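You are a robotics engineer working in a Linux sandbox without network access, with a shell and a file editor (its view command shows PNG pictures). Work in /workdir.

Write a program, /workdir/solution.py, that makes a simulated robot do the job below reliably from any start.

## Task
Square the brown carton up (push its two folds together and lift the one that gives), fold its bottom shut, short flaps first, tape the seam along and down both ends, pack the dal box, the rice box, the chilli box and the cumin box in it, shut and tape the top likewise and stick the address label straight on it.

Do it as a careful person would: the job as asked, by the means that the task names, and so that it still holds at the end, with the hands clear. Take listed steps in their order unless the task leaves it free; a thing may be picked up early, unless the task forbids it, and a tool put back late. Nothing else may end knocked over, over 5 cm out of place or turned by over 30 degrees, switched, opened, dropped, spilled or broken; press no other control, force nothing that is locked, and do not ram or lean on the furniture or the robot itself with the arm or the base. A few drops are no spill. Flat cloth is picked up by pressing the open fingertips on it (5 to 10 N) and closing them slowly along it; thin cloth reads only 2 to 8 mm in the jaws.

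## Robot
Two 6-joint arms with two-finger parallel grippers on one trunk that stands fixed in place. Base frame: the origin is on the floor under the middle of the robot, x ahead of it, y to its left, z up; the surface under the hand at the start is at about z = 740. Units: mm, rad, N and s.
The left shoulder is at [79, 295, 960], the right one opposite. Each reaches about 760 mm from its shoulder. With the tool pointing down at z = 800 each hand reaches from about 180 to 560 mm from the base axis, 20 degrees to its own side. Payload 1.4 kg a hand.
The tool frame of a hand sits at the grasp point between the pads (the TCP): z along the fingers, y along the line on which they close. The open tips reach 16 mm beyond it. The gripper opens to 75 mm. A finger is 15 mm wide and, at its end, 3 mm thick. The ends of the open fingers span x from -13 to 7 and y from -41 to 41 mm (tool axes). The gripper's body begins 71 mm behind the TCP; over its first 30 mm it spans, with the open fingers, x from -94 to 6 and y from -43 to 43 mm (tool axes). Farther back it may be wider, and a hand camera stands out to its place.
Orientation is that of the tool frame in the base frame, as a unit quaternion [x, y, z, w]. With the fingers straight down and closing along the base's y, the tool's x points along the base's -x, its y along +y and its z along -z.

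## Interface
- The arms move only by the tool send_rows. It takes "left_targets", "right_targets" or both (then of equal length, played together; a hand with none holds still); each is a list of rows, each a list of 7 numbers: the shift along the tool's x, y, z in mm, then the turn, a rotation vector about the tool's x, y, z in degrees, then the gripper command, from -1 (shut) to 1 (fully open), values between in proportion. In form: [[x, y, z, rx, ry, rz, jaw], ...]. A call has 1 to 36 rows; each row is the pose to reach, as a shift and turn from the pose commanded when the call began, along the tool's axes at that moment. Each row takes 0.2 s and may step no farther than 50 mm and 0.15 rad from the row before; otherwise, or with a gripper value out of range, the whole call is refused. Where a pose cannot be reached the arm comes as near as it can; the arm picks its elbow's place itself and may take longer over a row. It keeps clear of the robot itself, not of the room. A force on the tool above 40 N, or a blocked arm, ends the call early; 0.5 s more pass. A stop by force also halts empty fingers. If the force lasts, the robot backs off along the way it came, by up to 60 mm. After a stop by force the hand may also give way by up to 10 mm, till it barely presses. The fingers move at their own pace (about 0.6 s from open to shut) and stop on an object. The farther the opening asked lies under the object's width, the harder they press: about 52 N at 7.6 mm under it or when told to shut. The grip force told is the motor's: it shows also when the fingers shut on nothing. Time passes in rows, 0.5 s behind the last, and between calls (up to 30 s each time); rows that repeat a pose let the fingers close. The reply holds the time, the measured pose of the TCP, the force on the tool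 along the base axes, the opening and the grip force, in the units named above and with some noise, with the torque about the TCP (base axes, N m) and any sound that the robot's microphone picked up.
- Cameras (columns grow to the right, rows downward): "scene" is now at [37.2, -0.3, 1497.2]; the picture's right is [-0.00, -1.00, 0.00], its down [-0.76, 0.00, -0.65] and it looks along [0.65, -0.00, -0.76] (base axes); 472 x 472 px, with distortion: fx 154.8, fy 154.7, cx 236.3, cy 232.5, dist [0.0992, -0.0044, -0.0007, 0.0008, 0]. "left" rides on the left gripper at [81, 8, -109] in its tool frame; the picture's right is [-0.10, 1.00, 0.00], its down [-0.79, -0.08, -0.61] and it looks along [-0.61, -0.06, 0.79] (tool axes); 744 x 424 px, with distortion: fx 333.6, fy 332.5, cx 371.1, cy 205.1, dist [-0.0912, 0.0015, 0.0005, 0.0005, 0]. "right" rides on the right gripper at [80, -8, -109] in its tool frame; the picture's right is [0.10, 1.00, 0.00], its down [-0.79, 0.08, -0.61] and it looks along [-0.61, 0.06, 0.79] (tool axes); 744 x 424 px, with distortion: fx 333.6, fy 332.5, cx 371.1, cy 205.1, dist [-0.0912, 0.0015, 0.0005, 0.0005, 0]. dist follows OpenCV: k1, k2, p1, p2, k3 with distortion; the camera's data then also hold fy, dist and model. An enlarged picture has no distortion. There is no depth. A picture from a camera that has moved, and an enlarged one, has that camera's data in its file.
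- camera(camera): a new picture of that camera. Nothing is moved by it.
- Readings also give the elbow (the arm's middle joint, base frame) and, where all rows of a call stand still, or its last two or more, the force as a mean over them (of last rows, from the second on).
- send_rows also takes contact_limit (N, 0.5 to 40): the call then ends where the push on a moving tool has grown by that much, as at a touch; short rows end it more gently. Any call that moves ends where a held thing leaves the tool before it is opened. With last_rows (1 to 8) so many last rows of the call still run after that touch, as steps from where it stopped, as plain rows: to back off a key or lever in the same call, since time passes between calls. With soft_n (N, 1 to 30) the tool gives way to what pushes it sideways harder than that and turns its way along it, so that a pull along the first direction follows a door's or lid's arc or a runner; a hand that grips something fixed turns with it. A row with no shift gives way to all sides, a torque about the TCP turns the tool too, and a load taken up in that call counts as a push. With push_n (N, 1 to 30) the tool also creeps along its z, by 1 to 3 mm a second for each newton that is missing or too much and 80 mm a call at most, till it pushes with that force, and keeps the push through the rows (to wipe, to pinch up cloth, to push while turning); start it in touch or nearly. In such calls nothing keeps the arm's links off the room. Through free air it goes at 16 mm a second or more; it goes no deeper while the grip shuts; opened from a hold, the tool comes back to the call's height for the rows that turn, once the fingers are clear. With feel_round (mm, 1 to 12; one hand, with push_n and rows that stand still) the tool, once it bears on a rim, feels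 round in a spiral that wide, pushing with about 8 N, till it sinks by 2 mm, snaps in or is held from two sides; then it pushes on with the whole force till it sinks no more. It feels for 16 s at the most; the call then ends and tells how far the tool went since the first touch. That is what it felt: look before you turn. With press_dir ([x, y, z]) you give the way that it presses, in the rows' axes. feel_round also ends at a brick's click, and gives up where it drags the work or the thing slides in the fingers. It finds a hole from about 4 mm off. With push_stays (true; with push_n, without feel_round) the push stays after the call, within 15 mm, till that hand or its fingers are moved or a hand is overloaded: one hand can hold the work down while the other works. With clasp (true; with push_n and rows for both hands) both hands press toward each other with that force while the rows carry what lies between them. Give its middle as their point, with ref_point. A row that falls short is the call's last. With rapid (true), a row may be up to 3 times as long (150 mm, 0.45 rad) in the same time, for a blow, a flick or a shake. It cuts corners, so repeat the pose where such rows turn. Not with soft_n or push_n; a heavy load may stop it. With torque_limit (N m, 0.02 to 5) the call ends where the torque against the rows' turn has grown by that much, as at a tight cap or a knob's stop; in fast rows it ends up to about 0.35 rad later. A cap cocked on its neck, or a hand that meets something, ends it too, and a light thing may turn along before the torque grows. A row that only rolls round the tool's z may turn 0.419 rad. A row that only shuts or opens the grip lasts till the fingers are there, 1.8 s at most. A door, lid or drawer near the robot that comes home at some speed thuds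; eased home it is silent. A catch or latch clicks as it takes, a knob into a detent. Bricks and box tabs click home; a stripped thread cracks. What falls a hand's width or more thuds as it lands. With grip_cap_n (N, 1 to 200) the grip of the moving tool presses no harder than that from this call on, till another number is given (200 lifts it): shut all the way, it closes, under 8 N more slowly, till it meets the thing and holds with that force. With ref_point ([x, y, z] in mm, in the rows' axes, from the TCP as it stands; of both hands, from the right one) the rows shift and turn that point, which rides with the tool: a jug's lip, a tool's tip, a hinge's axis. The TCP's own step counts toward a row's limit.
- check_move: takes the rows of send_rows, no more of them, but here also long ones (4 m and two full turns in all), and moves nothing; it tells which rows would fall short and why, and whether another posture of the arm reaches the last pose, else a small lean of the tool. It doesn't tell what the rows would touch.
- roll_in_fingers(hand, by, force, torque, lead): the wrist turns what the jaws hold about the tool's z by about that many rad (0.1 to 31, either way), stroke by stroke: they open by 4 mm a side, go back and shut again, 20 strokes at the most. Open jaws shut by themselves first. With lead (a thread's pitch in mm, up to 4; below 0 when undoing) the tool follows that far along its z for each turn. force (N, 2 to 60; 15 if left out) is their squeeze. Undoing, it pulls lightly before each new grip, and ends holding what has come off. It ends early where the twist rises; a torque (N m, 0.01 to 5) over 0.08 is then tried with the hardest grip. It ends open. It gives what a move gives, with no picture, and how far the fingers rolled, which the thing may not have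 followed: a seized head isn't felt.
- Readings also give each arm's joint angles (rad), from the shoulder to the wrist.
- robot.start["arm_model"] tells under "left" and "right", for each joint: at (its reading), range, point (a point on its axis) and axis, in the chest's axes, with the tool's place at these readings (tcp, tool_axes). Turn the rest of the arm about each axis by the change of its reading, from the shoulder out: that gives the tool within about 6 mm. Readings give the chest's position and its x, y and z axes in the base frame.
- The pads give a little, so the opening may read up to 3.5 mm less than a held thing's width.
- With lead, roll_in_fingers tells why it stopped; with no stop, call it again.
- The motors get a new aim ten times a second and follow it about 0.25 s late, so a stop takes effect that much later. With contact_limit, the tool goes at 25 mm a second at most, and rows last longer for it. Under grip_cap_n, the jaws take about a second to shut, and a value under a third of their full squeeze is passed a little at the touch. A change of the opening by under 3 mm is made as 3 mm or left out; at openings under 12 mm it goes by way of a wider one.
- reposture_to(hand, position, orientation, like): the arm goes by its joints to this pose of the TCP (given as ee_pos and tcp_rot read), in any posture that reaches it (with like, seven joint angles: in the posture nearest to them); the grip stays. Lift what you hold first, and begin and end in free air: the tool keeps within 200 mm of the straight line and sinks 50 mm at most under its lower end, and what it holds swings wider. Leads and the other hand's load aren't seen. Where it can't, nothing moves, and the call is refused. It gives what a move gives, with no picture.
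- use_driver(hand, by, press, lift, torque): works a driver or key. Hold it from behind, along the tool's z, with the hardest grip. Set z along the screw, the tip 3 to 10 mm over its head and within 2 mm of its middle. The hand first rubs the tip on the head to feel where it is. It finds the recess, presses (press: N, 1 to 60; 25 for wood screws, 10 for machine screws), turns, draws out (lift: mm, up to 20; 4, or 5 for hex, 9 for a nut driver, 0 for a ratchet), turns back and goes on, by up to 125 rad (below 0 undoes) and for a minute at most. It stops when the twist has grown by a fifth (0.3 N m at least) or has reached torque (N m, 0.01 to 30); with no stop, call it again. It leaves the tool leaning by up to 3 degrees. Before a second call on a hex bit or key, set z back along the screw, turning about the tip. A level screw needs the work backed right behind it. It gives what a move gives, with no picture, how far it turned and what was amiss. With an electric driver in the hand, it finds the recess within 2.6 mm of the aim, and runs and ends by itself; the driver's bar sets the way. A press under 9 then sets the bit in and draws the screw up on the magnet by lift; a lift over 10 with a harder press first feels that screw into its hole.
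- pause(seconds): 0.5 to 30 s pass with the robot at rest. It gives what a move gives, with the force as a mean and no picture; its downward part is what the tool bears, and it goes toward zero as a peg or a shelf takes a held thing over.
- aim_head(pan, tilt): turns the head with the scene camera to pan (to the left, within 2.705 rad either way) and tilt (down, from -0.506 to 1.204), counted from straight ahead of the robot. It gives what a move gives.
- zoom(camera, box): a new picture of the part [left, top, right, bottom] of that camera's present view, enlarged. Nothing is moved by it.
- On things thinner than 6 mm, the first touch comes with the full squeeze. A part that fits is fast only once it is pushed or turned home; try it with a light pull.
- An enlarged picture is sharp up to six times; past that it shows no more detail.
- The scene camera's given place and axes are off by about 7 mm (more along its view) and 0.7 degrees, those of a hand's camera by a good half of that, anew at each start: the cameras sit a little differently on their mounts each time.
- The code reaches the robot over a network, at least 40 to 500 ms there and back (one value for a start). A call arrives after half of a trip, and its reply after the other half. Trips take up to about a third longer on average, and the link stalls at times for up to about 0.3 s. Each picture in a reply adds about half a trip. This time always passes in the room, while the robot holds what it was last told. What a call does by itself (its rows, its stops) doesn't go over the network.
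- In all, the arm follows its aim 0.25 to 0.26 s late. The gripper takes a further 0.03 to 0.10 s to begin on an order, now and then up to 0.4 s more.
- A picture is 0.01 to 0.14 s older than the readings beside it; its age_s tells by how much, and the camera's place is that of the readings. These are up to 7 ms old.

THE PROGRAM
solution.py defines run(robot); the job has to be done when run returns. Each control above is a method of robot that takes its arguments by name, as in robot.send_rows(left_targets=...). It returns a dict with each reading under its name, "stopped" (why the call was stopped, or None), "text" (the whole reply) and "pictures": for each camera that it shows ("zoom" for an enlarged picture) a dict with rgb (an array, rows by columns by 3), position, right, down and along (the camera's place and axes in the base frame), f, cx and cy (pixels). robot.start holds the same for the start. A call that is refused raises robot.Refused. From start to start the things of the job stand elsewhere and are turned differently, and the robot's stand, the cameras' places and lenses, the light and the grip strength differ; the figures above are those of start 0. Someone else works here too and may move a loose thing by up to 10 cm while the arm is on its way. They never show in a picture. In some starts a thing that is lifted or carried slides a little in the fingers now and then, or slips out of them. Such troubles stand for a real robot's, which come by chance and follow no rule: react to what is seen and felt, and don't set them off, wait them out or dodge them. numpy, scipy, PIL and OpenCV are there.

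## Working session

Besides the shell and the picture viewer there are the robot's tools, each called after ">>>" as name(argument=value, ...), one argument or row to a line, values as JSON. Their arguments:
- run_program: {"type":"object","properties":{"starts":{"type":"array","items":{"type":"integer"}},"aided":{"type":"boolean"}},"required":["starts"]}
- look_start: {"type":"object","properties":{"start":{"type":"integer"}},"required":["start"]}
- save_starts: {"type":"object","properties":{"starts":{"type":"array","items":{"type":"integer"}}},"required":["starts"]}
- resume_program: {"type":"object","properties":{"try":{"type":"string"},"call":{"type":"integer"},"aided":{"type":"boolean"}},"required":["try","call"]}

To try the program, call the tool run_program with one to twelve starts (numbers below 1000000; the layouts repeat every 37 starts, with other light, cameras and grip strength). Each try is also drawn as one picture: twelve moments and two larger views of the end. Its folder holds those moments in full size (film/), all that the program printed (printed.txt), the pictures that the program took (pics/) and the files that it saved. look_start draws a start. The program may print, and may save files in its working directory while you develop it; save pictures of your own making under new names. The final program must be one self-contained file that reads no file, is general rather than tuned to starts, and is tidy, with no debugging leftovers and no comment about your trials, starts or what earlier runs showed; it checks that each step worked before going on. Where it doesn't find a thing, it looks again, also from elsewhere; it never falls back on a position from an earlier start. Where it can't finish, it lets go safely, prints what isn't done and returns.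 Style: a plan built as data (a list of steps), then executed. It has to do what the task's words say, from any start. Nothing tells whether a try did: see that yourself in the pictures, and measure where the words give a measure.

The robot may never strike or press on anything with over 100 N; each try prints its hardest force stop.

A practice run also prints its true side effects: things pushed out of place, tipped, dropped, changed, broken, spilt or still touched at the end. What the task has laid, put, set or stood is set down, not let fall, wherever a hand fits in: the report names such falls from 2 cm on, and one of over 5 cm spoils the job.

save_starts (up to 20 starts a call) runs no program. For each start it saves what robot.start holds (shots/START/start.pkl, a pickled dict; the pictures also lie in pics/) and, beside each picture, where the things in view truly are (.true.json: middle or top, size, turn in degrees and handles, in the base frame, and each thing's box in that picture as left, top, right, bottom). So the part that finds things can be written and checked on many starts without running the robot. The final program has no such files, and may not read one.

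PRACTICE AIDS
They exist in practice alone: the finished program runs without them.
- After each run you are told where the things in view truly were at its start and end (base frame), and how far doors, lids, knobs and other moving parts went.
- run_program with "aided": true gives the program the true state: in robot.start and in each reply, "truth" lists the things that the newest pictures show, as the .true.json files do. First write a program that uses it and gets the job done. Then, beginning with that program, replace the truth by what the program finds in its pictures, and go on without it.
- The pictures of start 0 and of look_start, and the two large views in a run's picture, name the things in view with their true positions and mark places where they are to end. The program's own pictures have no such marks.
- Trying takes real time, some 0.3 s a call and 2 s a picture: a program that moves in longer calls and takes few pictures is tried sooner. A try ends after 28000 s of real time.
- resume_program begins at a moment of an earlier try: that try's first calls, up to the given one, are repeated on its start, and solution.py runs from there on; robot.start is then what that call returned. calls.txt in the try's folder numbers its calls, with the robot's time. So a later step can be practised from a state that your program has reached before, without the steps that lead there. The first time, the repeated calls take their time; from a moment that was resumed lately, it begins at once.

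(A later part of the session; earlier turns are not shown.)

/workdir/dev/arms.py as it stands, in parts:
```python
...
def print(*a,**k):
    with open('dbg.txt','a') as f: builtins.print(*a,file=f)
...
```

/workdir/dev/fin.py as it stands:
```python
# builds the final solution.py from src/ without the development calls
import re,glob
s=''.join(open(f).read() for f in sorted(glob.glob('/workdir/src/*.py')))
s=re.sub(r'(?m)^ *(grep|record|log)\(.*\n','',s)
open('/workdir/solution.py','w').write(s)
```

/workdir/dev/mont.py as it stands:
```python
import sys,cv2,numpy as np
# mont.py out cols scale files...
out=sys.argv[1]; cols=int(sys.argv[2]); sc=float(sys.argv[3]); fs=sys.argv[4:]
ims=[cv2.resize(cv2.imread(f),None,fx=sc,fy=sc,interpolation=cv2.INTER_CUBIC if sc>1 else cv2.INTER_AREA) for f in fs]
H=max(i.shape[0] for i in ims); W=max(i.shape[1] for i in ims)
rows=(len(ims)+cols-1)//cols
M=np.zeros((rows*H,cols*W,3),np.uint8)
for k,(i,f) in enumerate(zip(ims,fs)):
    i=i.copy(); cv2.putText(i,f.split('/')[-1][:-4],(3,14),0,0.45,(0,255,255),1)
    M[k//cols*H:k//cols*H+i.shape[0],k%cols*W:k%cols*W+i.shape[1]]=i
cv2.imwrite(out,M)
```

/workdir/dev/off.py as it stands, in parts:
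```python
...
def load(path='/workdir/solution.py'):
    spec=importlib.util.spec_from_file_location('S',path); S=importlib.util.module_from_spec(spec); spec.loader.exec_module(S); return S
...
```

```bash
cd /workdir && python3 dev/mont.py v/a.png 2 1.5 shots/30/pics/000_scene.png shots/34/pics/000_scene.png; python3 - <<'E'
import json
for s in (30,34):
    for t in json.load(open(f'shots/{s}/pics/000_scene.true.json')):
        if 'flap' not in t['name'] and 'wall' not in t['name']: print(s,t['name'],t.get('centre',t.get('top')),t.get('yaw'))
E
ls runs/127_start141/pics | head -40 | tr '\n' ' '
```

```text
000_left.json 000_left.png 000_right.json 000_right.png 000_scene.json 000_scene.png 005_scene.json 005_scene.png 006_zoom.json 006_zoom.png 007_zoom.json 007_zoom.png 008_zoom.json 008_zoom.png 009_zoom.json 009_zoom.png 011_scene.json 011_scene.png 012_zoom.json 012_zoom.png 014_scene.json 014_scene.png 015_zoom.json 015_zoom.png 017_scene.json 017_scene.png 018_zoom.json 018_zoom.png 020_scene.json 020_scene.png 021_zoom.json 021_zoom.png 022_zoom.json 022_zoom.png 023_zoom.json 023_zoom.png 024_zoom.json 024_zoom.png 025_zoom.json 025_zoom.png Traceback (most recent call last):
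  File "<stdin>", line 4, in <module>
TypeError: string indices must be integers, not 'str'
```

View /workdir/v/a.png

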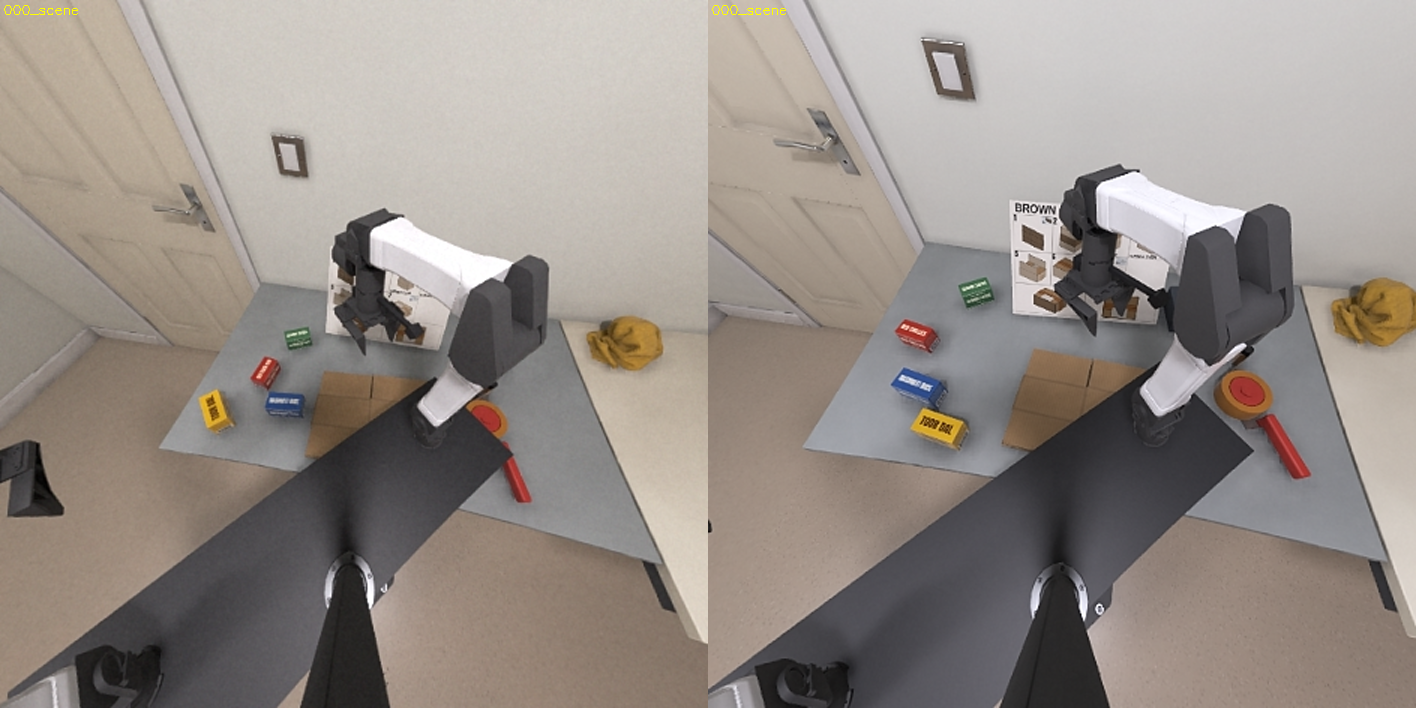

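```bash
cd /workdir && python3 dev/fin.py && python3 -c "import ast;ast.parse(open('solution.py').read())" && grep -n "grep(\|record(\|log(\|open(\|truth" solution.py | head; cp solution.py final_136.py; rm -rf src_bak17; cp -r src src_bak17; wc -l solution.py
```

```text
280:    r, g, b = np.moveaxis(np.log(np.float32(rgb) + 4), -1, 0)
1984 solution.py
```

>>> run_program(
  starts=[160,161,162,163,164,165,166,167,169,170,171,172],
)

```text
start 160: the program ran to its end; ended at 1720 s after 669 calls; force stops 0; side effects: none; picture: runs/136_start160/film.png
truly, at the start (base frame, mm): brown carton middle [379.0, -32.0, 742.0], turned -85.0 degrees; dal box middle [372.0, 301.0, 773.0], turned 47.0 degrees; brown carton inside top [335.0, -36.0, 828.0], turned -85.0 degrees; rice box middle [541.0, 344.0, 773.0], turned 143.0 degrees; chilli box middle [516.0, 163.0, 770.0], turned 87.0 degrees; cumin box middle [664.0, 269.0, 770.0], turned -35.0 degrees; address label middle [658.0, -371.0, 815.0], turned -91.0 degrees; brown carton left bottom flap middle [286.0, -6.0, 749.0], turned to 0.0 degrees (shut 90.0, open 0.0); brown carton front bottom flap middle [286.0, -41.0, 742.0], turned to 0.0 degrees (shut 90.0, open 0.0); brown carton left wall middle [376.0, 3.0, 749.0], turned to 2.0 degrees (shut 90.0, open 0.0); brown carton back bottom flap middle [301.0, -210.0, 752.0], turned to 0.0 degrees (shut 90.0, open 0.0); brown carton back wall middle [394.0, -202.0, 752.0], turned to 178.0 degrees (shut 90.0, open 0.0); brown carton left top flap middle [465.0, 11.0, 749.0], turned to 0.0 degrees (shut 90.0, open 0.0); brown carton front top flap middle [473.0, -24.0, 742.0], turned to 0.0 degrees (shut 90.0, open 0.0); brown carton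 back top flap middle [488.0, -193.0, 752.0], turned to 0.0 degrees (shut 90.0, open 0.0)
truly, at the end (base frame, mm): cumin box middle [485.0, 87.0, 777.0], turned 87.0 degrees; address label middle [401.0, 22.0, 845.0], turned -2.0 degrees; red tape gun middle [475.0, -539.0, 769.0], turned 11.0 degrees
truly, parts that move: brown carton left bottom flap turns from 90 (shut) to 0 (open) degrees: 0 at the start, 0 to 152.3 on the way, 89.7 at the end; brown carton front bottom flap turns from 90 (shut) to 0 (open) degrees: 0 at the start, 0 to 90.4 on the way, 90 at the end; brown carton left wall turns from 90 (shut) to 0 (open) degrees: 2 at the start, 2 to 135 on the way, 89.1 at the end; brown carton back bottom flap turns from 90 (shut) to 0 (open) degrees: 0 at the start, 0 to 90.5 on the way, 90 at the end; brown carton back wall turns from 90 (shut) to 0 (open) degrees: 178 at the start, 45 to 178 on the way, 90.9 at the end; brown carton left top flap turns from 90 (shut) to 0 (open) degrees: 0 at the start, -1.5 to 108.3 on the way, 90 at the end; brown carton front top flap turns from 90 (shut) to 0 (open) degrees: 0 at the start, -2.2 to 90.3 on the way, 90.2 at the end; brown carton back top flap turns from 90 (shut) to 0 (open) degrees: 0 at the start, -3.1 to 90.3 on the way, 90.2 at the end
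The carton is packed, taped and labelled.

start 161: the program ran to its end; ended at 1648 s after 650 calls; force stops 0; side effects: none; picture: runs/136_start161/film.png
truly, at the start (base frame, mm): brown carton middle [325.0, -120.0, 742.0], turned -84.0 degrees; dal box middle [245.0, 145.0, 773.0], turned -52.0 degrees; brown carton inside top [281.0, -124.0, 828.0], turned -84.0 degrees; rice box middle [417.0, 166.0, 773.0], turned -124.0 degrees; chilli box middle [527.0, 24.0, 770.0], turned -130.0 degrees; cumin box middle [512.0, 305.0, 770.0], turned -153.0 degrees; address label middle [612.0, -475.0, 815.0], turned -94.0 degrees; brown carton back wall middle [343.0, -288.0, 752.0], turned to 178.0 degrees (shut 90.0, open 0.0); brown carton back top flap middle [437.0, -278.0, 752.0], turned to 0.0 degrees (shut 90.0, open 0.0); brown carton back bottom flap middle [250.0, -299.0, 752.0], turned to 0.0 degrees (shut 90.0, open 0.0); brown carton left wall middle [321.0, -85.0, 749.0], turned to 2.0 degrees (shut 90.0, open 0.0); brown carton front top flap middle [418.0, -109.0, 742.0], turned to 0.0 degrees (shut 90.0, open 0.0); brown carton front bottom flap middle [232.0, -130.0, 742.0], turned to 0.0 degrees (shut 90.0, open 0.0); brown carton left top flap middle [411.0, -75.0, 749.0], turned to 0.0 degrees (shut 90.0, open 0.0); brown carton left bottom flap middle [232.0, -94.0, 749.0], turned to 0.0 degrees (shut 90.0, open 0.0); red tape gun middle [383.0, -585.0, 769.0], turned 3.0 degrees
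truly, at the end (base frame, mm): brown carton middle [521.0, -36.0, 792.0], turned -96.0 degrees; cumin box middle [484.0, 20.0, 777.0], turned -93.0 degrees; address label middle [394.0, -23.0, 845.0], turned -6.0 degrees; red tape gun middle [394.0, -585.0, 769.0], turned 3.0 degrees
truly, parts that move: brown carton back wall turns from 90 (shut) to 0 (open) degrees: 178 at the start, 45 to 178 on the way, 91.1 at the end; brown carton back top flap turns from 90 (shut) to 0 (open) degrees: 0 at the start, -2.1 to 90.3 on the way, 90 at the end; brown carton back bottom flap turns from 90 (shut) to 0 (open) degrees: 0 at the start, 0 to 90.3 on the way, 90 at the end; brown carton left wall turns from 90 (shut) to 0 (open) degrees: 2 at the start, 2 to 135 on the way, 88.9 at the end; brown carton front top flap turns from 90 (shut) to 0 (open) degrees: 0 at the start, -6 to 90.3 on the way, 90.1 at the end; brown carton front bottom flap turns from 90 (shut) to 0 (open) degrees: 0 at the start, 0 to 90.3 on the way, 90 at the end; brown carton left top flap turns from 90 (shut) to 0 (open) degrees: 0 at the start, 0 to 110.8 on the way, 89.9 at the end; brown carton left bottom flap turns from 90 (shut) to 0 (open) degrees: 0 at the start, 0 to 148.1 on the way, 89.7 at the end
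The carton is packed, taped and labelled.

start 162: the program ran to its end; ended at 1752 s after 732 calls; force stops 0; side effects: none; picture: runs/136_start162/film.png
truly, at the start (base frame, mm): brown carton middle [358.0, 38.0, 742.0], turned -65.0 degrees; dal box middle [290.0, 228.0, 773.0], turned -170.0 degrees; brown carton inside top [317.0, 19.0, 828.0], turned -65.0 degrees; rice box middle [460.0, 296.0, 773.0], turned 19.0 degrees; chilli box middle [627.0, 94.0, 770.0], turned -13.0 degrees; cumin box middle [638.0, 249.0, 770.0], turned -118.0 degrees; address label middle [689.0, -373.0, 815.0], turned -74.0 degrees; brown carton back bottom flap middle [345.0, -156.0, 752.0], turned to 0.0 degrees (shut 90.0, open 0.0); brown carton front bottom flap middle [273.0, -2.0, 742.0], turned to 0.0 degrees (shut 90.0, open 0.0); brown carton left bottom flap middle [261.0, 32.0, 749.0], turned to 0.0 degrees (shut 90.0, open 0.0); brown carton back wall middle [430.0, -116.0, 752.0], turned to 178.0 degrees (shut 90.0, open 0.0); brown carton left wall middle [343.0, 70.0, 749.0], turned to 2.0 degrees (shut 90.0, open 0.0); brown carton left top flap middle [424.0, 108.0, 749.0], turned to 0.0 degrees (shut 90.0, open 0.0); brown carton front top flap middle [443.0, 78.0, 742.0], turned to 0.0 degrees (shut 90.0, open 0.0); brown carton back top flap middle [515.0, -76.0, 752.0], turned to 0.0 degrees (shut 90.0, open 0.0); red tape gun middle [440.0, -410.0, 769.0], turned 16.0 degrees
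truly, at the end (base frame, mm): brown carton middle [520.0, 42.0, 792.0], turned -87.0 degrees; cumin box middle [469.0, 107.0, 777.0], turned 90.0 degrees; address label middle [390.0, 32.0, 845.0], turned 5.0 degrees; red tape gun middle [447.0, -416.0, 769.0], turned 17.0 degrees
truly, parts that move: brown carton back bottom flap turns from 90 (shut) to 0 (open) degrees: 0 at the start, 0 to 90.4 on the way, 90 at the end; brown carton front bottom flap turns from 90 (shut) to 0 (open) degrees: 0 at the start, 0 to 90.4 on the way, 90 at the end; brown carton left bottom flap turns from 90 (shut) to 0 (open) degrees: 0 at the start, 0 to 152 on the way, 89.7 at the end; brown carton back wall turns from 90 (shut) to 0 (open) degrees: 178 at the start, 45 to 178 on the way, 91.2 at the end; brown carton left wall turns from 90 (shut) to 0 (open) degrees: 2 at the start, 2 to 135 on the way, 88.8 at the end; brown carton left top flap turns from 90 (shut) to 0 (open) degrees: 0 at the start, -1.4 to 110 on the way, 89.9 at the end; brown carton front top flap turns from 90 (shut) to 0 (open) degrees: 0 at the start, -0.5 to 90.3 on the way, 90.2 at the end; brown carton back top flap turns from 90 (shut) to 0 (open) degrees: 0 at the start, -2.1 to 90.3 on the way, 90.2 at the end
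The carton is packed, taped and labelled.

start 163: the program ran to its end; ended at 1453 s after 646 calls; force stops 0; side effects: none; picture: runs/136_start163/film.png
truly, at the start (base frame, mm): dal box middle [427.0, 452.0, 773.0], turned -58.0 degrees; brown carton inside top [422.0, 110.0, 828.0], turned -97.0 degrees; rice box middle [607.0, 302.0, 773.0], turned 112.0 degrees; chilli box middle [427.0, 333.0, 770.0], turned -61.0 degrees; cumin box middle [582.0, 441.0, 770.0], turned 34.0 degrees; address label middle [652.0, -220.0, 815.0], turned -99.0 degrees; brown carton back bottom flap middle [352.0, -52.0, 752.0], turned to 0.0 degrees (shut 90.0, open 0.0); brown carton front bottom flap middle [373.0, 116.0, 742.0], turned to 0.0 degrees (shut 90.0, open 0.0); brown carton back wall middle [445.0, -64.0, 752.0], turned to 178.0 degrees (shut 90.0, open 0.0); brown carton left bottom flap middle [382.0, 150.0, 749.0], turned to 0.0 degrees (shut 90.0, open 0.0); brown carton left wall middle [471.0, 139.0, 749.0], turned to 2.0 degrees (shut 90.0, open 0.0); brown carton back top flap middle [538.0, -76.0, 752.0], turned to 0.0 degrees (shut 90.0, open 0.0); red tape gun middle [428.0, -274.0, 769.0], turned 13.0 degrees; brown carton left top flap middle [560.0, 128.0, 749.0], turned to 0.0 degrees (shut 90.0, open 0.0)
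truly, at the end (base frame, mm): brown carton middle [522.0, 49.0, 792.0], turned -85.0 degrees; cumin box middle [476.0, 111.0, 777.0], turned 97.0 degrees; address label middle [390.0, 44.0, 845.0], turned 5.0 degrees; red tape gun middle [433.0, -265.0, 769.0], turned 19.0 degrees
truly, parts that move: brown carton back bottom flap turns from 90 (shut) to 0 (open) degrees: 0 at the start, 0 to 90.4 on the way, 90 at the end; brown carton front bottom flap turns from 90 (shut) to 0 (open) degrees: 0 at the start, 0 to 90.3 on the way, 90 at the end; brown carton back wall turns from 90 (shut) to 0 (open) degrees: 178 at the start, 45.5 to 178 on the way, 91.2 at the end; brown carton left bottom flap turns from 90 (shut) to 0 (open) degrees: 0 at the start, 0 to 149.6 on the way, 89.7 at the end; brown carton left wall turns from 90 (shut) to 0 (open) degrees: 2 at the start, 2 to 134.5 on the way, 88.8 at the end; brown carton back top flap turns from 90 (shut) to 0 (open) degrees: 0 at the start, -1.2 to 90.3 on the way, 90.1 at the end; brown carton left top flap turns from 90 (shut) to 0 (open) degrees: 0 at the start, 0 to 110.7 on the way, 89.9 at the end; brown carton front top flap turns from 90 (shut) to 0 (open) degrees: 0 at the start, -3.1 to 90.3 on the way, 90.1 at the end
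The carton is packed, taped and labelled.

start 164: the program ran to its end; ended at 1608 s after 647 calls; force stops 0; side effects: none; picture: runs/136_start164/film.png
truly, at the start (base frame, mm): dal box middle [372.0, 427.0, 773.0], turned 86.0 degrees; brown carton inside top [401.0, 131.0, 828.0], turned -102.0 degrees; rice box middle [542.0, 328.0, 773.0], turned 105.0 degrees; chilli box middle [669.0, 252.0, 770.0], turned -30.0 degrees; cumin box middle [648.0, 404.0, 770.0], turned -69.0 degrees; address label middle [752.0, -316.0, 815.0], turned -53.0 degrees; brown carton back bottom flap middle [319.0, -26.0, 752.0], turned to 0.0 degrees (shut 90.0, open 0.0); brown carton back wall middle [411.0, -45.0, 752.0], turned to 178.0 degrees (shut 90.0, open 0.0); brown carton front bottom flap middle [353.0, 141.0, 742.0], turned to 0.0 degrees (shut 90.0, open 0.0); brown carton left bottom flap middle [364.0, 174.0, 749.0], turned to 0.0 degrees (shut 90.0, open 0.0); brown carton back top flap middle [503.0, -63.0, 752.0], turned to 0.0 degrees (shut 90.0, open 0.0); brown carton left wall middle [452.0, 156.0, 749.0], turned to 2.0 degrees (shut 90.0, open 0.0); brown carton front top flap middle [537.0, 103.0, 742.0], turned to 0.0 degrees (shut 90.0, open 0.0); brown carton left top flap middle [540.0, 138.0, 749.0], turned to 0.0 degrees (shut 90.0, open 0.0)
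truly, at the end (base frame, mm): cumin box middle [480.0, 105.0, 777.0], turned -82.0 degrees; address label middle [403.0, 36.0, 845.0], turned 5.0 degrees; red tape gun middle [492.0, -352.0, 769.0], turned 4.0 degrees
truly, parts that move: brown carton back bottom flap turns from 90 (shut) to 0 (open) degrees: 0 at the start, 0 to 90.4 on the way, 90 at the end; brown carton back wall turns from 90 (shut) to 0 (open) degrees: 178 at the start, 45 to 178 on the way, 91.2 at the end; brown carton front bottom flap turns from 90 (shut) to 0 (open) degrees: 0 at the start, 0 to 90.3 on the way, 90 at the end; brown carton left bottom flap turns from 90 (shut) to 0 (open) degrees: 0 at the start, 0 to 148.5 on the way, 89.7 at the end; brown carton back top flap turns from 90 (shut) to 0 (open) degrees: 0 at the start, -1.3 to 90.3 on the way, 90 at the end; brown carton left wall turns from 90 (shut) to 0 (open) degrees: 2 at the start, 2 to 135 on the way, 88.8 at the end; brown carton front top flap turns from 90 (shut) to 0 (open) degrees: 0 at the start, -1.7 to 90.3 on the way, 90.2 at the end; brown carton left top flap turns from 90 (shut) to 0 (open) degrees: 0 at the start, 0 to 110.8 on the way, 89.9 at the end
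The carton is packed, taped and labelled.

start 165: the program ran to its end; ended at 1492 s after 637 calls; force stops 0; side effects: none; picture: runs/136_start165/film.png
truly, at the start (base frame, mm): dal box middle [352.0, 358.0, 773.0], turned 149.0 degrees; brown carton inside top [457.0, 147.0, 828.0], turned -117.0 degrees; rice box middle [372.0, 510.0, 773.0], turned 170.0 degrees; chilli box middle [477.0, 361.0, 770.0], turned 113.0 degrees; cumin box middle [630.0, 359.0, 770.0], turned -28.0 degrees; address label middle [674.0, -232.0, 815.0], turned -88.0 degrees; brown carton back bottom flap middle [336.0, 18.0, 752.0], turned to 0.0 degrees (shut 90.0, open 0.0); brown carton back wall middle [419.0, -24.0, 752.0], turned to 178.0 degrees (shut 90.0, open 0.0); brown carton left bottom flap middle [433.0, 199.0, 749.0], turned to 0.0 degrees (shut 90.0, open 0.0); brown carton front bottom flap middle [413.0, 170.0, 742.0], turned to 0.0 degrees (shut 90.0, open 0.0); brown carton back top flap middle [503.0, -67.0, 752.0], turned to 0.0 degrees (shut 90.0, open 0.0); brown carton left wall middle [513.0, 158.0, 749.0], turned to 2.0 degrees (shut 90.0, open 0.0); brown carton front top flap middle [580.0, 84.0, 742.0], turned to 0.0 degrees (shut 90.0, open 0.0); brown carton left top flap middle [593.0, 117.0, 749.0], turned to 0.0 degrees (shut 90.0, open 0.0); red tape gun middle [464.0, -353.0, 769.0], turned -2.0 degrees
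truly, at the end (base frame, mm): brown carton middle [519.0, 42.0, 792.0], turned -91.0 degrees; chilli box middle [385.0, 119.0, 777.0], turned 91.0 degrees; cumin box middle [477.0, 116.0, 777.0], turned 89.0 degrees; address label middle [390.0, 45.0, 845.0], turned -2.0 degrees; red tape gun middle [460.0, -356.0, 769.0], turned -2.0 degrees
truly, parts that move: brown carton back bottom flap turns from 90 (shut) to 0 (open) degrees: 0 at the start, 0 to 90.4 on the way, 90 at the end; brown carton back wall turns from 90 (shut) to 0 (open) degrees: 178 at the start, 45 to 178 on the way, 91.1 at the end; brown carton left bottom flap turns from 90 (shut) to 0 (open) degrees: 0 at the start, 0 to 151.2 on the way, 89.7 at the end; brown carton front bottom flap turns from 90 (shut) to 0 (open) degrees: 0 at the start, 0 to 90.3 on the way, 90 at the end; brown carton back top flap turns from 90 (shut) to 0 (open) degrees: 0 at the start, -0.4 to 90.3 on the way, 90.2 at the end; brown carton left wall turns from 90 (shut) to 0 (open) degrees: 2 at the start, 2 to 135 on the way, 88.9 at the end; brown carton front top flap turns from 90 (shut) to 0 (open) degrees: 0 at the start, -1.5 to 90.3 on the way, 90.2 at the end; brown carton left top flap turns from 90 (shut) to 0 (open) degrees: 0 at the start, -0.8 to 106.9 on the way, 90 at the end
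The carton is packed, taped and labelled.

start 166: the program ran to its end; ended at 1662 s after 646 calls; force stops 0; side effects: none; picture: runs/136_start166/film.png
truly, at the start (base frame, mm): dal box middle [427.0, 249.0, 773.0], turned -174.0 degrees; brown carton inside top [364.0, 59.0, 828.0], turned -87.0 degrees; rice box middle [649.0, 213.0, 773.0], turned -96.0 degrees; chilli box middle [471.0, 382.0, 770.0], turned 121.0 degrees; cumin box middle [594.0, 399.0, 770.0], turned 55.0 degrees; address label middle [765.0, -303.0, 815.0], turned -96.0 degrees; brown carton back bottom flap middle [324.0, -114.0, 752.0], turned to 0.0 degrees (shut 90.0, open 0.0); brown carton front bottom flap middle [315.0, 56.0, 742.0], turned to 0.0 degrees (shut 90.0, open 0.0); brown carton left bottom flap middle [316.0, 91.0, 749.0], turned to 0.0 degrees (shut 90.0, open 0.0); brown carton back wall middle [418.0, -108.0, 752.0], turned to 178.0 degrees (shut 90.0, open 0.0); brown carton left wall middle [406.0, 96.0, 749.0], turned to 2.0 degrees (shut 90.0, open 0.0); brown carton back top flap middle [512.0, -103.0, 752.0], turned to 0.0 degrees (shut 90.0, open 0.0); brown carton front top flap middle [502.0, 67.0, 742.0], turned to 0.0 degrees (shut 90.0, open 0.0); brown carton left top flap middle [496.0, 102.0, 749.0], turned to 0.0 degrees (shut 90.0, open 0.0)
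truly, at the end (base frame, mm): cumin box middle [481.0, 112.0, 777.0], turned 85.0 degrees; address label middle [392.0, 46.0, 845.0], turned 0.0 degrees; red tape gun middle [532.0, -394.0, 769.0], turned 19.0 degrees
truly, parts that move: brown carton back bottom flap turns from 90 (shut) to 0 (open) degrees: 0 at the start, 0 to 90.3 on the way, 90 at the end; brown carton front bottom flap turns from 90 (shut) to 0 (open) degrees: 0 at the start, 0 to 90.4 on the way, 90 at the end; brown carton left bottom flap turns from 90 (shut) to 0 (open) degrees: 0 at the start, 0 to 153.7 on the way, 89.7 at the end; brown carton back wall turns from 90 (shut) to 0 (open) degrees: 178 at the start, 45 to 178 on the way, 92.3 at the end; brown carton left wall turns from 90 (shut) to 0 (open) degrees: 2 at the start, 2 to 135 on the way, 87.7 at the end; brown carton back top flap turns from 90 (shut) to 0 (open) degrees: 0 at the start, -1 to 90.3 on the way, 90.2 at the end; brown carton front top flap turns from 90 (shut) to 0 (open) degrees: 0 at the start, -1.5 to 90.3 on the way, 90.2 at the end; brown carton left top flap turns from 90 (shut) to 0 (open) degrees: 0 at the start, -1.6 to 104.6 on the way, 89.9 at the end
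The carton is packed, taped and labelled.

start 167: the program ran to its end; ended at 1659 s after 674 calls; force stops 0; side effects: none; picture: runs/136_start167/film.png
truly, at the start (base frame, mm): brown carton middle [399.0, -44.0, 742.0], turned -89.0 degrees; dal box middle [542.0, 183.0, 773.0], turned 64.0 degrees; brown carton inside top [354.0, -44.0, 828.0], turned -89.0 degrees; rice box middle [439.0, 307.0, 773.0], turned -74.0 degrees; chilli box middle [420.0, 195.0, 770.0], turned 172.0 degrees; cumin box middle [598.0, 400.0, 770.0], turned 137.0 degrees; address label middle [761.0, -381.0, 815.0], turned -112.0 degrees; brown carton left bottom flap middle [309.0, -10.0, 749.0], turned to 0.0 degrees (shut 90.0, open 0.0); brown carton front bottom flap middle [305.0, -45.0, 742.0], turned to 0.0 degrees (shut 90.0, open 0.0); brown carton left wall middle [399.0, -9.0, 749.0], turned to 2.0 degrees (shut 90.0, open 0.0); brown carton back bottom flap middle [307.0, -215.0, 752.0], turned to 0.0 degrees (shut 90.0, open 0.0); brown carton back wall middle [400.0, -214.0, 752.0], turned to 178.0 degrees (shut 90.0, open 0.0); brown carton left top flap middle [489.0, -8.0, 749.0], turned to 0.0 degrees (shut 90.0, open 0.0); brown carton front top flap middle [493.0, -43.0, 742.0], turned to 0.0 degrees (shut 90.0, open 0.0); brown carton back top flap middle [494.0, -213.0, 752.0], turned to 0.0 degrees (shut 90.0, open 0.0)
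truly, at the end (base frame, mm): brown carton middle [518.0, 28.0, 792.0], turned -91.0 degrees; cumin box middle [473.0, 92.0, 777.0], turned -90.0 degrees; address label middle [392.0, 30.0, 845.0], turned 0.0 degrees; red tape gun middle [532.0, -414.0, 769.0], turned 21.0 degrees
truly, parts that move: brown carton left bottom flap turns from 90 (shut) to 0 (open) degrees: 0 at the start, 0 to 154.4 on the way, 89.7 at the end; brown carton front bottom flap turns from 90 (shut) to 0 (open) degrees: 0 at the start, 0 to 90.4 on the way, 90 at the end; brown carton left wall turns from 90 (shut) to 0 (open) degrees: 2 at the start, 2 to 135 on the way, 88.8 at the end; brown carton back bottom flap turns from 90 (shut) to 0 (open) degrees: 0 at the start, 0 to 90.4 on the way, 90 at the end; brown carton back wall turns from 90 (shut) to 0 (open) degrees: 178 at the start, 45 to 178 on the way, 91.2 at the end; brown carton left top flap turns from 90 (shut) to 0 (open) degrees: 0 at the start, -3.1 to 105.5 on the way, 90 at the end; brown carton front top flap turns from 90 (shut) to 0 (open) degrees: 0 at the start, -5.5 to 90.3 on the way, 90.2 at the end; brown carton back top flap turns from 90 (shut) to 0 (open) degrees: 0 at the start, -2.9 to 90.3 on the way, 90.2 at the end
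The carton is packed, taped and labelled.

start 169: the program ran to its end; ended at 1853 s after 670 calls; force stops 0; side effects: none; picture: runs/136_start169/film.png
truly, at the start (base frame, mm): brown carton middle [379.0, -53.0, 742.0], turned -73.0 degrees; dal box middle [441.0, 184.0, 773.0], turned 80.0 degrees; brown carton inside top [336.0, -66.0, 828.0], turned -73.0 degrees; rice box middle [329.0, 320.0, 773.0], turned -81.0 degrees; chilli box middle [588.0, 160.0, 770.0], turned 129.0 degrees; cumin box middle [652.0, 277.0, 770.0], turned -158.0 degrees; address label middle [688.0, -366.0, 815.0], turned -92.0 degrees; brown carton left bottom flap middle [283.0, -45.0, 749.0], turned to 0.0 degrees (shut 90.0, open 0.0); brown carton front bottom flap middle [289.0, -80.0, 742.0], turned to 0.0 degrees (shut 90.0, open 0.0); brown carton left wall middle [369.0, -20.0, 749.0], turned to 2.0 degrees (shut 90.0, open 0.0); brown carton back bottom flap middle [337.0, -243.0, 752.0], turned to 0.0 degrees (shut 90.0, open 0.0); brown carton left top flap middle [455.0, 6.0, 749.0], turned to 0.0 degrees (shut 90.0, open 0.0); brown carton back wall middle [427.0, -216.0, 752.0], turned to 178.0 degrees (shut 90.0, open 0.0); brown carton front top flap middle [469.0, -26.0, 742.0], turned to 0.0 degrees (shut 90.0, open 0.0); brown carton back top flap middle [517.0, -189.0, 752.0], turned to 0.0 degrees (shut 90.0, open 0.0)
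truly, at the end (base frame, mm): cumin box middle [491.0, 108.0, 777.0], turned -91.0 degrees; address label middle [406.0, 57.0, 845.0], turned 2.0 degrees; red tape gun middle [372.0, -546.0, 769.0], turned 13.0 degrees
truly, parts that move: brown carton left bottom flap turns from 90 (shut) to 0 (open) degrees: 0 at the start, 0 to 154.6 on the way, 89.7 at the end; brown carton front bottom flap turns from 90 (shut) to 0 (open) degrees: 0 at the start, 0 to 90.4 on the way, 90 at the end; brown carton left wall turns from 90 (shut) to 0 (open) degrees: 2 at the start, 2 to 135 on the way, 90.9 at the end; brown carton back bottom flap turns from 90 (shut) to 0 (open) degrees: 0 at the start, 0 to 90.4 on the way, 90 at the end; brown carton left top flap turns from 90 (shut) to 0 (open) degrees: 0 at the start, -2.2 to 99 on the way, 89.7 at the end; brown carton back wall turns from 90 (shut) to 0 (open) degrees: 178 at the start, 45 to 178 on the way, 89.1 at the end; brown carton front top flap turns from 90 (shut) to 0 (open) degrees: 0 at the start, -2.2 to 90.3 on the way, 89.9 at the end; brown carton back top flap turns from 90 (shut) to 0 (open) degrees: 0 at the start, -2.5 to 90.3 on the way, 89.5 at the end
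The carton is packed, taped and labelled.

start 170: the program ran to its end; ended at 1646 s after 666 calls; force stops 0; side effects: none; picture: runs/136_start170/film.png
truly, at the start (base frame, mm): brown carton middle [361.0, 1.0, 742.0], turned -60.0 degrees; dal box middle [431.0, 297.0, 773.0], turned -60.0 degrees; brown carton inside top [322.0, -21.0, 828.0], turned -60.0 degrees; rice box middle [271.0, 366.0, 773.0], turned -9.0 degrees; chilli box middle [532.0, 103.0, 770.0], turned -115.0 degrees; cumin box middle [583.0, 305.0, 770.0], turned -32.0 degrees; address label middle [628.0, -363.0, 815.0], turned -110.0 degrees; brown carton left bottom flap middle [266.0, -13.0, 749.0], turned to 0.0 degrees (shut 90.0, open 0.0); brown carton front bottom flap middle [280.0, -46.0, 742.0], turned to 0.0 degrees (shut 90.0, open 0.0); brown carton left wall middle [344.0, 31.0, 749.0], turned to 2.0 degrees (shut 90.0, open 0.0); brown carton back bottom flap middle [364.0, -193.0, 752.0], turned to 0.0 degrees (shut 90.0, open 0.0); brown carton left top flap middle [422.0, 76.0, 749.0], turned to 0.0 degrees (shut 90.0, open 0.0); brown carton back wall middle [446.0, -147.0, 752.0], turned to 178.0 degrees (shut 90.0, open 0.0); brown carton front top flap middle [443.0, 47.0, 742.0], turned to 0.0 degrees (shut 90.0, open 0.0); brown carton back top flap middle [527.0, -100.0, 752.0], turned to 0.0 degrees (shut 90.0, open 0.0)
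truly, at the end (base frame, mm): cumin box middle [468.0, 112.0, 777.0], turned 90.0 degrees; address label middle [385.0, 44.0, 845.0], turned 2.0 degrees; red tape gun middle [388.0, -498.0, 769.0], turned 5.0 degrees
truly, parts that move: brown carton left bottom flap turns from 90 (shut) to 0 (open) degrees: 0 at the start, 0 to 150.9 on the way, 89.7 at the end; brown carton front bottom flap turns from 90 (shut) to 0 (open) degrees: 0 at the start, 0 to 90.4 on the way, 90 at the end; brown carton left wall turns from 90 (shut) to 0 (open) degrees: 2 at the start, 2 to 135 on the way, 88.8 at the end; brown carton back bottom flap turns from 90 (shut) to 0 (open) degrees: 0 at the start, 0 to 90.4 on the way, 90 at the end; brown carton left top flap turns from 90 (shut) to 0 (open) degrees: 0 at the start, -0.6 to 103.1 on the way, 89.9 at the end; brown carton back wall turns from 90 (shut) to 0 (open) degrees: 178 at the start, 45 to 178 on the way, 91.2 at the end; brown carton front top flap turns from 90 (shut) to 0 (open) degrees: 0 at the start, -3.5 to 90.3 on the way, 90.2 at the end; brown carton back top flap turns from 90 (shut) to 0 (open) degrees: 0 at the start, -2.5 to 90.3 on the way, 90.2 at the end
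The carton is packed, taped and labelled.

start 171: the program ran to its end; ended at 1744 s after 787 calls; force stops 0; side effects: none; picture: runs/136_start171/film.png
truly, at the start (base frame, mm): brown carton middle [343.0, -65.0, 742.0], turned -84.0 degrees; dal box middle [634.0, 53.0, 773.0], turned -44.0 degrees; brown carton inside top [299.0, -70.0, 828.0], turned -84.0 degrees; rice box middle [358.0, 160.0, 773.0], turned -99.0 degrees; chilli box middle [465.0, 150.0, 770.0], turned -63.0 degrees; cumin box middle [657.0, 227.0, 770.0], turned -11.0 degrees; address label middle [642.0, -473.0, 815.0], turned -90.0 degrees; brown carton front bottom flap middle [250.0, -75.0, 742.0], turned to 0.0 degrees (shut 90.0, open 0.0); brown carton left wall middle [339.0, -30.0, 749.0], turned to 2.0 degrees (shut 90.0, open 0.0); brown carton left bottom flap middle [250.0, -40.0, 749.0], turned to 0.0 degrees (shut 90.0, open 0.0); brown carton back wall middle [362.0, -234.0, 752.0], turned to 178.0 degrees (shut 90.0, open 0.0); brown carton back bottom flap middle [269.0, -244.0, 752.0], turned to 0.0 degrees (shut 90.0, open 0.0); brown carton front top flap middle [437.0, -54.0, 742.0], turned to 0.0 degrees (shut 90.0, open 0.0); brown carton left top flap middle [429.0, -20.0, 749.0], turned to 0.0 degrees (shut 90.0, open 0.0); brown carton back top flap middle [455.0, -223.0, 752.0], turned to 0.0 degrees (shut 90.0, open 0.0)
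truly, at the end (base frame, mm): cumin box middle [488.0, 34.0, 777.0], turned 81.0 degrees; address label middle [396.0, -16.0, 845.0], turned -8.0 degrees; red tape gun middle [456.0, -517.0, 769.0], turned -8.0 degrees
truly, parts that move: brown carton front bottom flap turns from 90 (shut) to 0 (open) degrees: 0 at the start, -0.8 to 90.4 on the way, 90 at the end; brown carton left wall turns from 90 (shut) to 0 (open) degrees: 2 at the start, 2 to 135 on the way, 90.9 at the end; brown carton left bottom flap turns from 90 (shut) to 0 (open) degrees: 0 at the start, 0 to 151 on the way, 89.7 at the end; brown carton back wall turns from 90 (shut) to 0 (open) degrees: 178 at the start, 45 to 178 on the way, 89.1 at the end; brown carton back bottom flap turns from 90 (shut) to 0 (open) degrees: 0 at the start, -1.5 to 90.4 on the way, 90 at the end; brown carton front top flap turns from 90 (shut) to 0 (open) degrees: 0 at the start, -1.5 to 90.3 on the way, 90.2 at the end; brown carton left top flap turns from 90 (shut) to 0 (open) degrees: 0 at the start, -0.7 to 107.3 on the way, 89.9 at the end; brown carton back top flap turns from 90 (shut) to 0 (open) degrees: 0 at the start, -7.1 to 90.3 on the way, 90.2 at the end
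The carton is packed, taped and labelled.

start 172: the program ran to its end; ended at 2019 s after 744 calls; force stops 0; side effects: none; picture: runs/136_start172/film.png
truly, at the start (base frame, mm): dal box middle [260.0, 369.0, 773.0], turned 92.0 degrees; brown carton inside top [417.0, 160.0, 828.0], turned -80.0 degrees; rice box middle [361.0, 415.0, 773.0], turned -115.0 degrees; chilli box middle [504.0, 368.0, 770.0], turned -142.0 degrees; cumin box middle [663.0, 381.0, 770.0], turned -92.0 degrees; address label middle [637.0, -240.0, 815.0], turned -106.0 degrees; brown carton back bottom flap middle [397.0, -15.0, 752.0], turned to 0.0 degrees (shut 90.0, open 0.0); brown carton left bottom flap middle [367.0, 187.0, 749.0], turned to 0.0 degrees (shut 90.0, open 0.0); brown carton front bottom flap middle [369.0, 152.0, 742.0], turned to 0.0 degrees (shut 90.0, open 0.0); brown carton back wall middle [490.0, 0.0, 752.0], turned to 178.0 degrees (shut 90.0, open 0.0); brown carton left wall middle [455.0, 202.0, 749.0], turned to 2.0 degrees (shut 90.0, open 0.0); brown carton left top flap middle [544.0, 217.0, 749.0], turned to 0.0 degrees (shut 90.0, open 0.0); brown carton back top flap middle [582.0, 16.0, 752.0], turned to 0.0 degrees (shut 90.0, open 0.0); red tape gun middle [393.0, -345.0, 769.0], turned 4.0 degrees
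truly, at the end (base frame, mm): brown carton middle [342.0, 10.0, 792.0], turned 83.0 degrees; dal box middle [476.0, 39.0, 780.0], turned 78.0 degrees; cumin box middle [377.0, -71.0, 777.0], turned -99.0 degrees; address label middle [637.0, -240.0, 815.0], turned -106.0 degrees
truly, parts that move: brown carton back bottom flap turns from 90 (shut) to 0 (open) degrees: 0 at the start, 0 to 90.3 on the way, 90 at the end; brown carton left bottom flap turns from 90 (shut) to 0 (open) degrees: 0 at the start, 0 to 151.6 on the way, 89.7 at the end; brown carton front bottom flap turns from 90 (shut) to 0 (open) degrees: 0 at the start, 0 to 90.4 on the way, 90 at the end; brown carton back wall turns from 90 (shut) to 0 (open) degrees: 178 at the start, 45 to 178 on the way, 91.1 at the end; brown carton left wall turns from 90 (shut) to 0 (open) degrees: 2 at the start, 2 to 135 on the way, 88.9 at the end; brown carton left top flap turns from 90 (shut) to 0 (open) degrees: 0 at the start, -1.9 to 106.7 on the way, 88.3 at the end; brown carton back top flap turns from 90 (shut) to 0 (open) degrees: 0 at the start, -1.1 to 90.3 on the way, 52.8 at the end; brown carton front top flap turns from 90 (shut) to 0 (open) degrees: 0 at the start, -3 to 90.3 on the way, 52.8 at the end
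Trouble: could not lay the tape gun flat and within reach
Trouble: could not lay the tape gun flat and within reach
Trouble: could not lay the tape gun flat and within reach
Not done: tape one end and half the seam of the top; turn the carton round; hold the flaps of the top down; tape the other end and half of the top; see that the seam of the top is taped all along; stick the label on; put the tape gun back
```

```bash
cd /workdir && cat dev/last.py; python3 dev/last.py 136; for s in 160 161 162 163 164 165 166 167 169 170 171 172; do echo $s $(grep -c Trouble runs/136_start$s/printed.txt); done; ls runs/136_start172/pics | grep png | tail -32 | tr '\n' ' '; ls runs/136_start172
```

```text
# last.py RUN : the last look at the carton of each start -> v/a.png
import sys,glob,json,subprocess,numpy as np,shutil,os
out=[]
os.makedirs('v/l',exist_ok=True)
for d in sorted(glob.glob('runs/%s_start*'%sys.argv[1])):
    if 'labelled' not in open(d+'/printed.txt').read(): continue
    for f in sorted(glob.glob(d+'/pics/*_zoom.png'),key=lambda f:-int(f.split('/')[-1].split('_')[0])):
        j=json.load(open(f[:-4]+'.json')); from PIL import Image; w,h=Image.open(f).size
        ray=np.array(j['along'])+np.array(j['right'])*(w/2-j['cx'])/j['f']+np.array(j['down'])*(h/2-j['cy'])/j['f']
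        if abs(ray[1]/np.linalg.norm(ray))<0.15:
            g='v/l/%s.png'%d.split('start')[1]; shutil.copy(f,g); out.append(g); break
subprocess.run(['python3','dev/mont.py','v/a.png','5','0.62',*out])
160 0
161 0
162 0
163 0
164 0
165 0
166 0
167 0
169 0
170 0
171 0
172 3
632_zoom.png 638_zoom.png 639_zoom.png 640_zoom.png 641_zoom.png 642_zoom.png 649_zoom.png 650_zoom.png 661_zoom.png 662_zoom.png 672_zoom.png 677_zoom.png 682_zoom.png 687_zoom.png 693_zoom.png 700_zoom.png 706_zoom.png 712_zoom.png 718_zoom.png 725_zoom.png 735_zoom.png 736_zoom.png 746_zoom.png 750_zoom.png 756_zoom.png 761_zoom.png 767_zoom.png 773_zoom.png 780_zoom.png 786_zoom.png 792_zoom.png 798_zoom.png calls.txt
film
film.png
pics
printed.txt
solution.py
```

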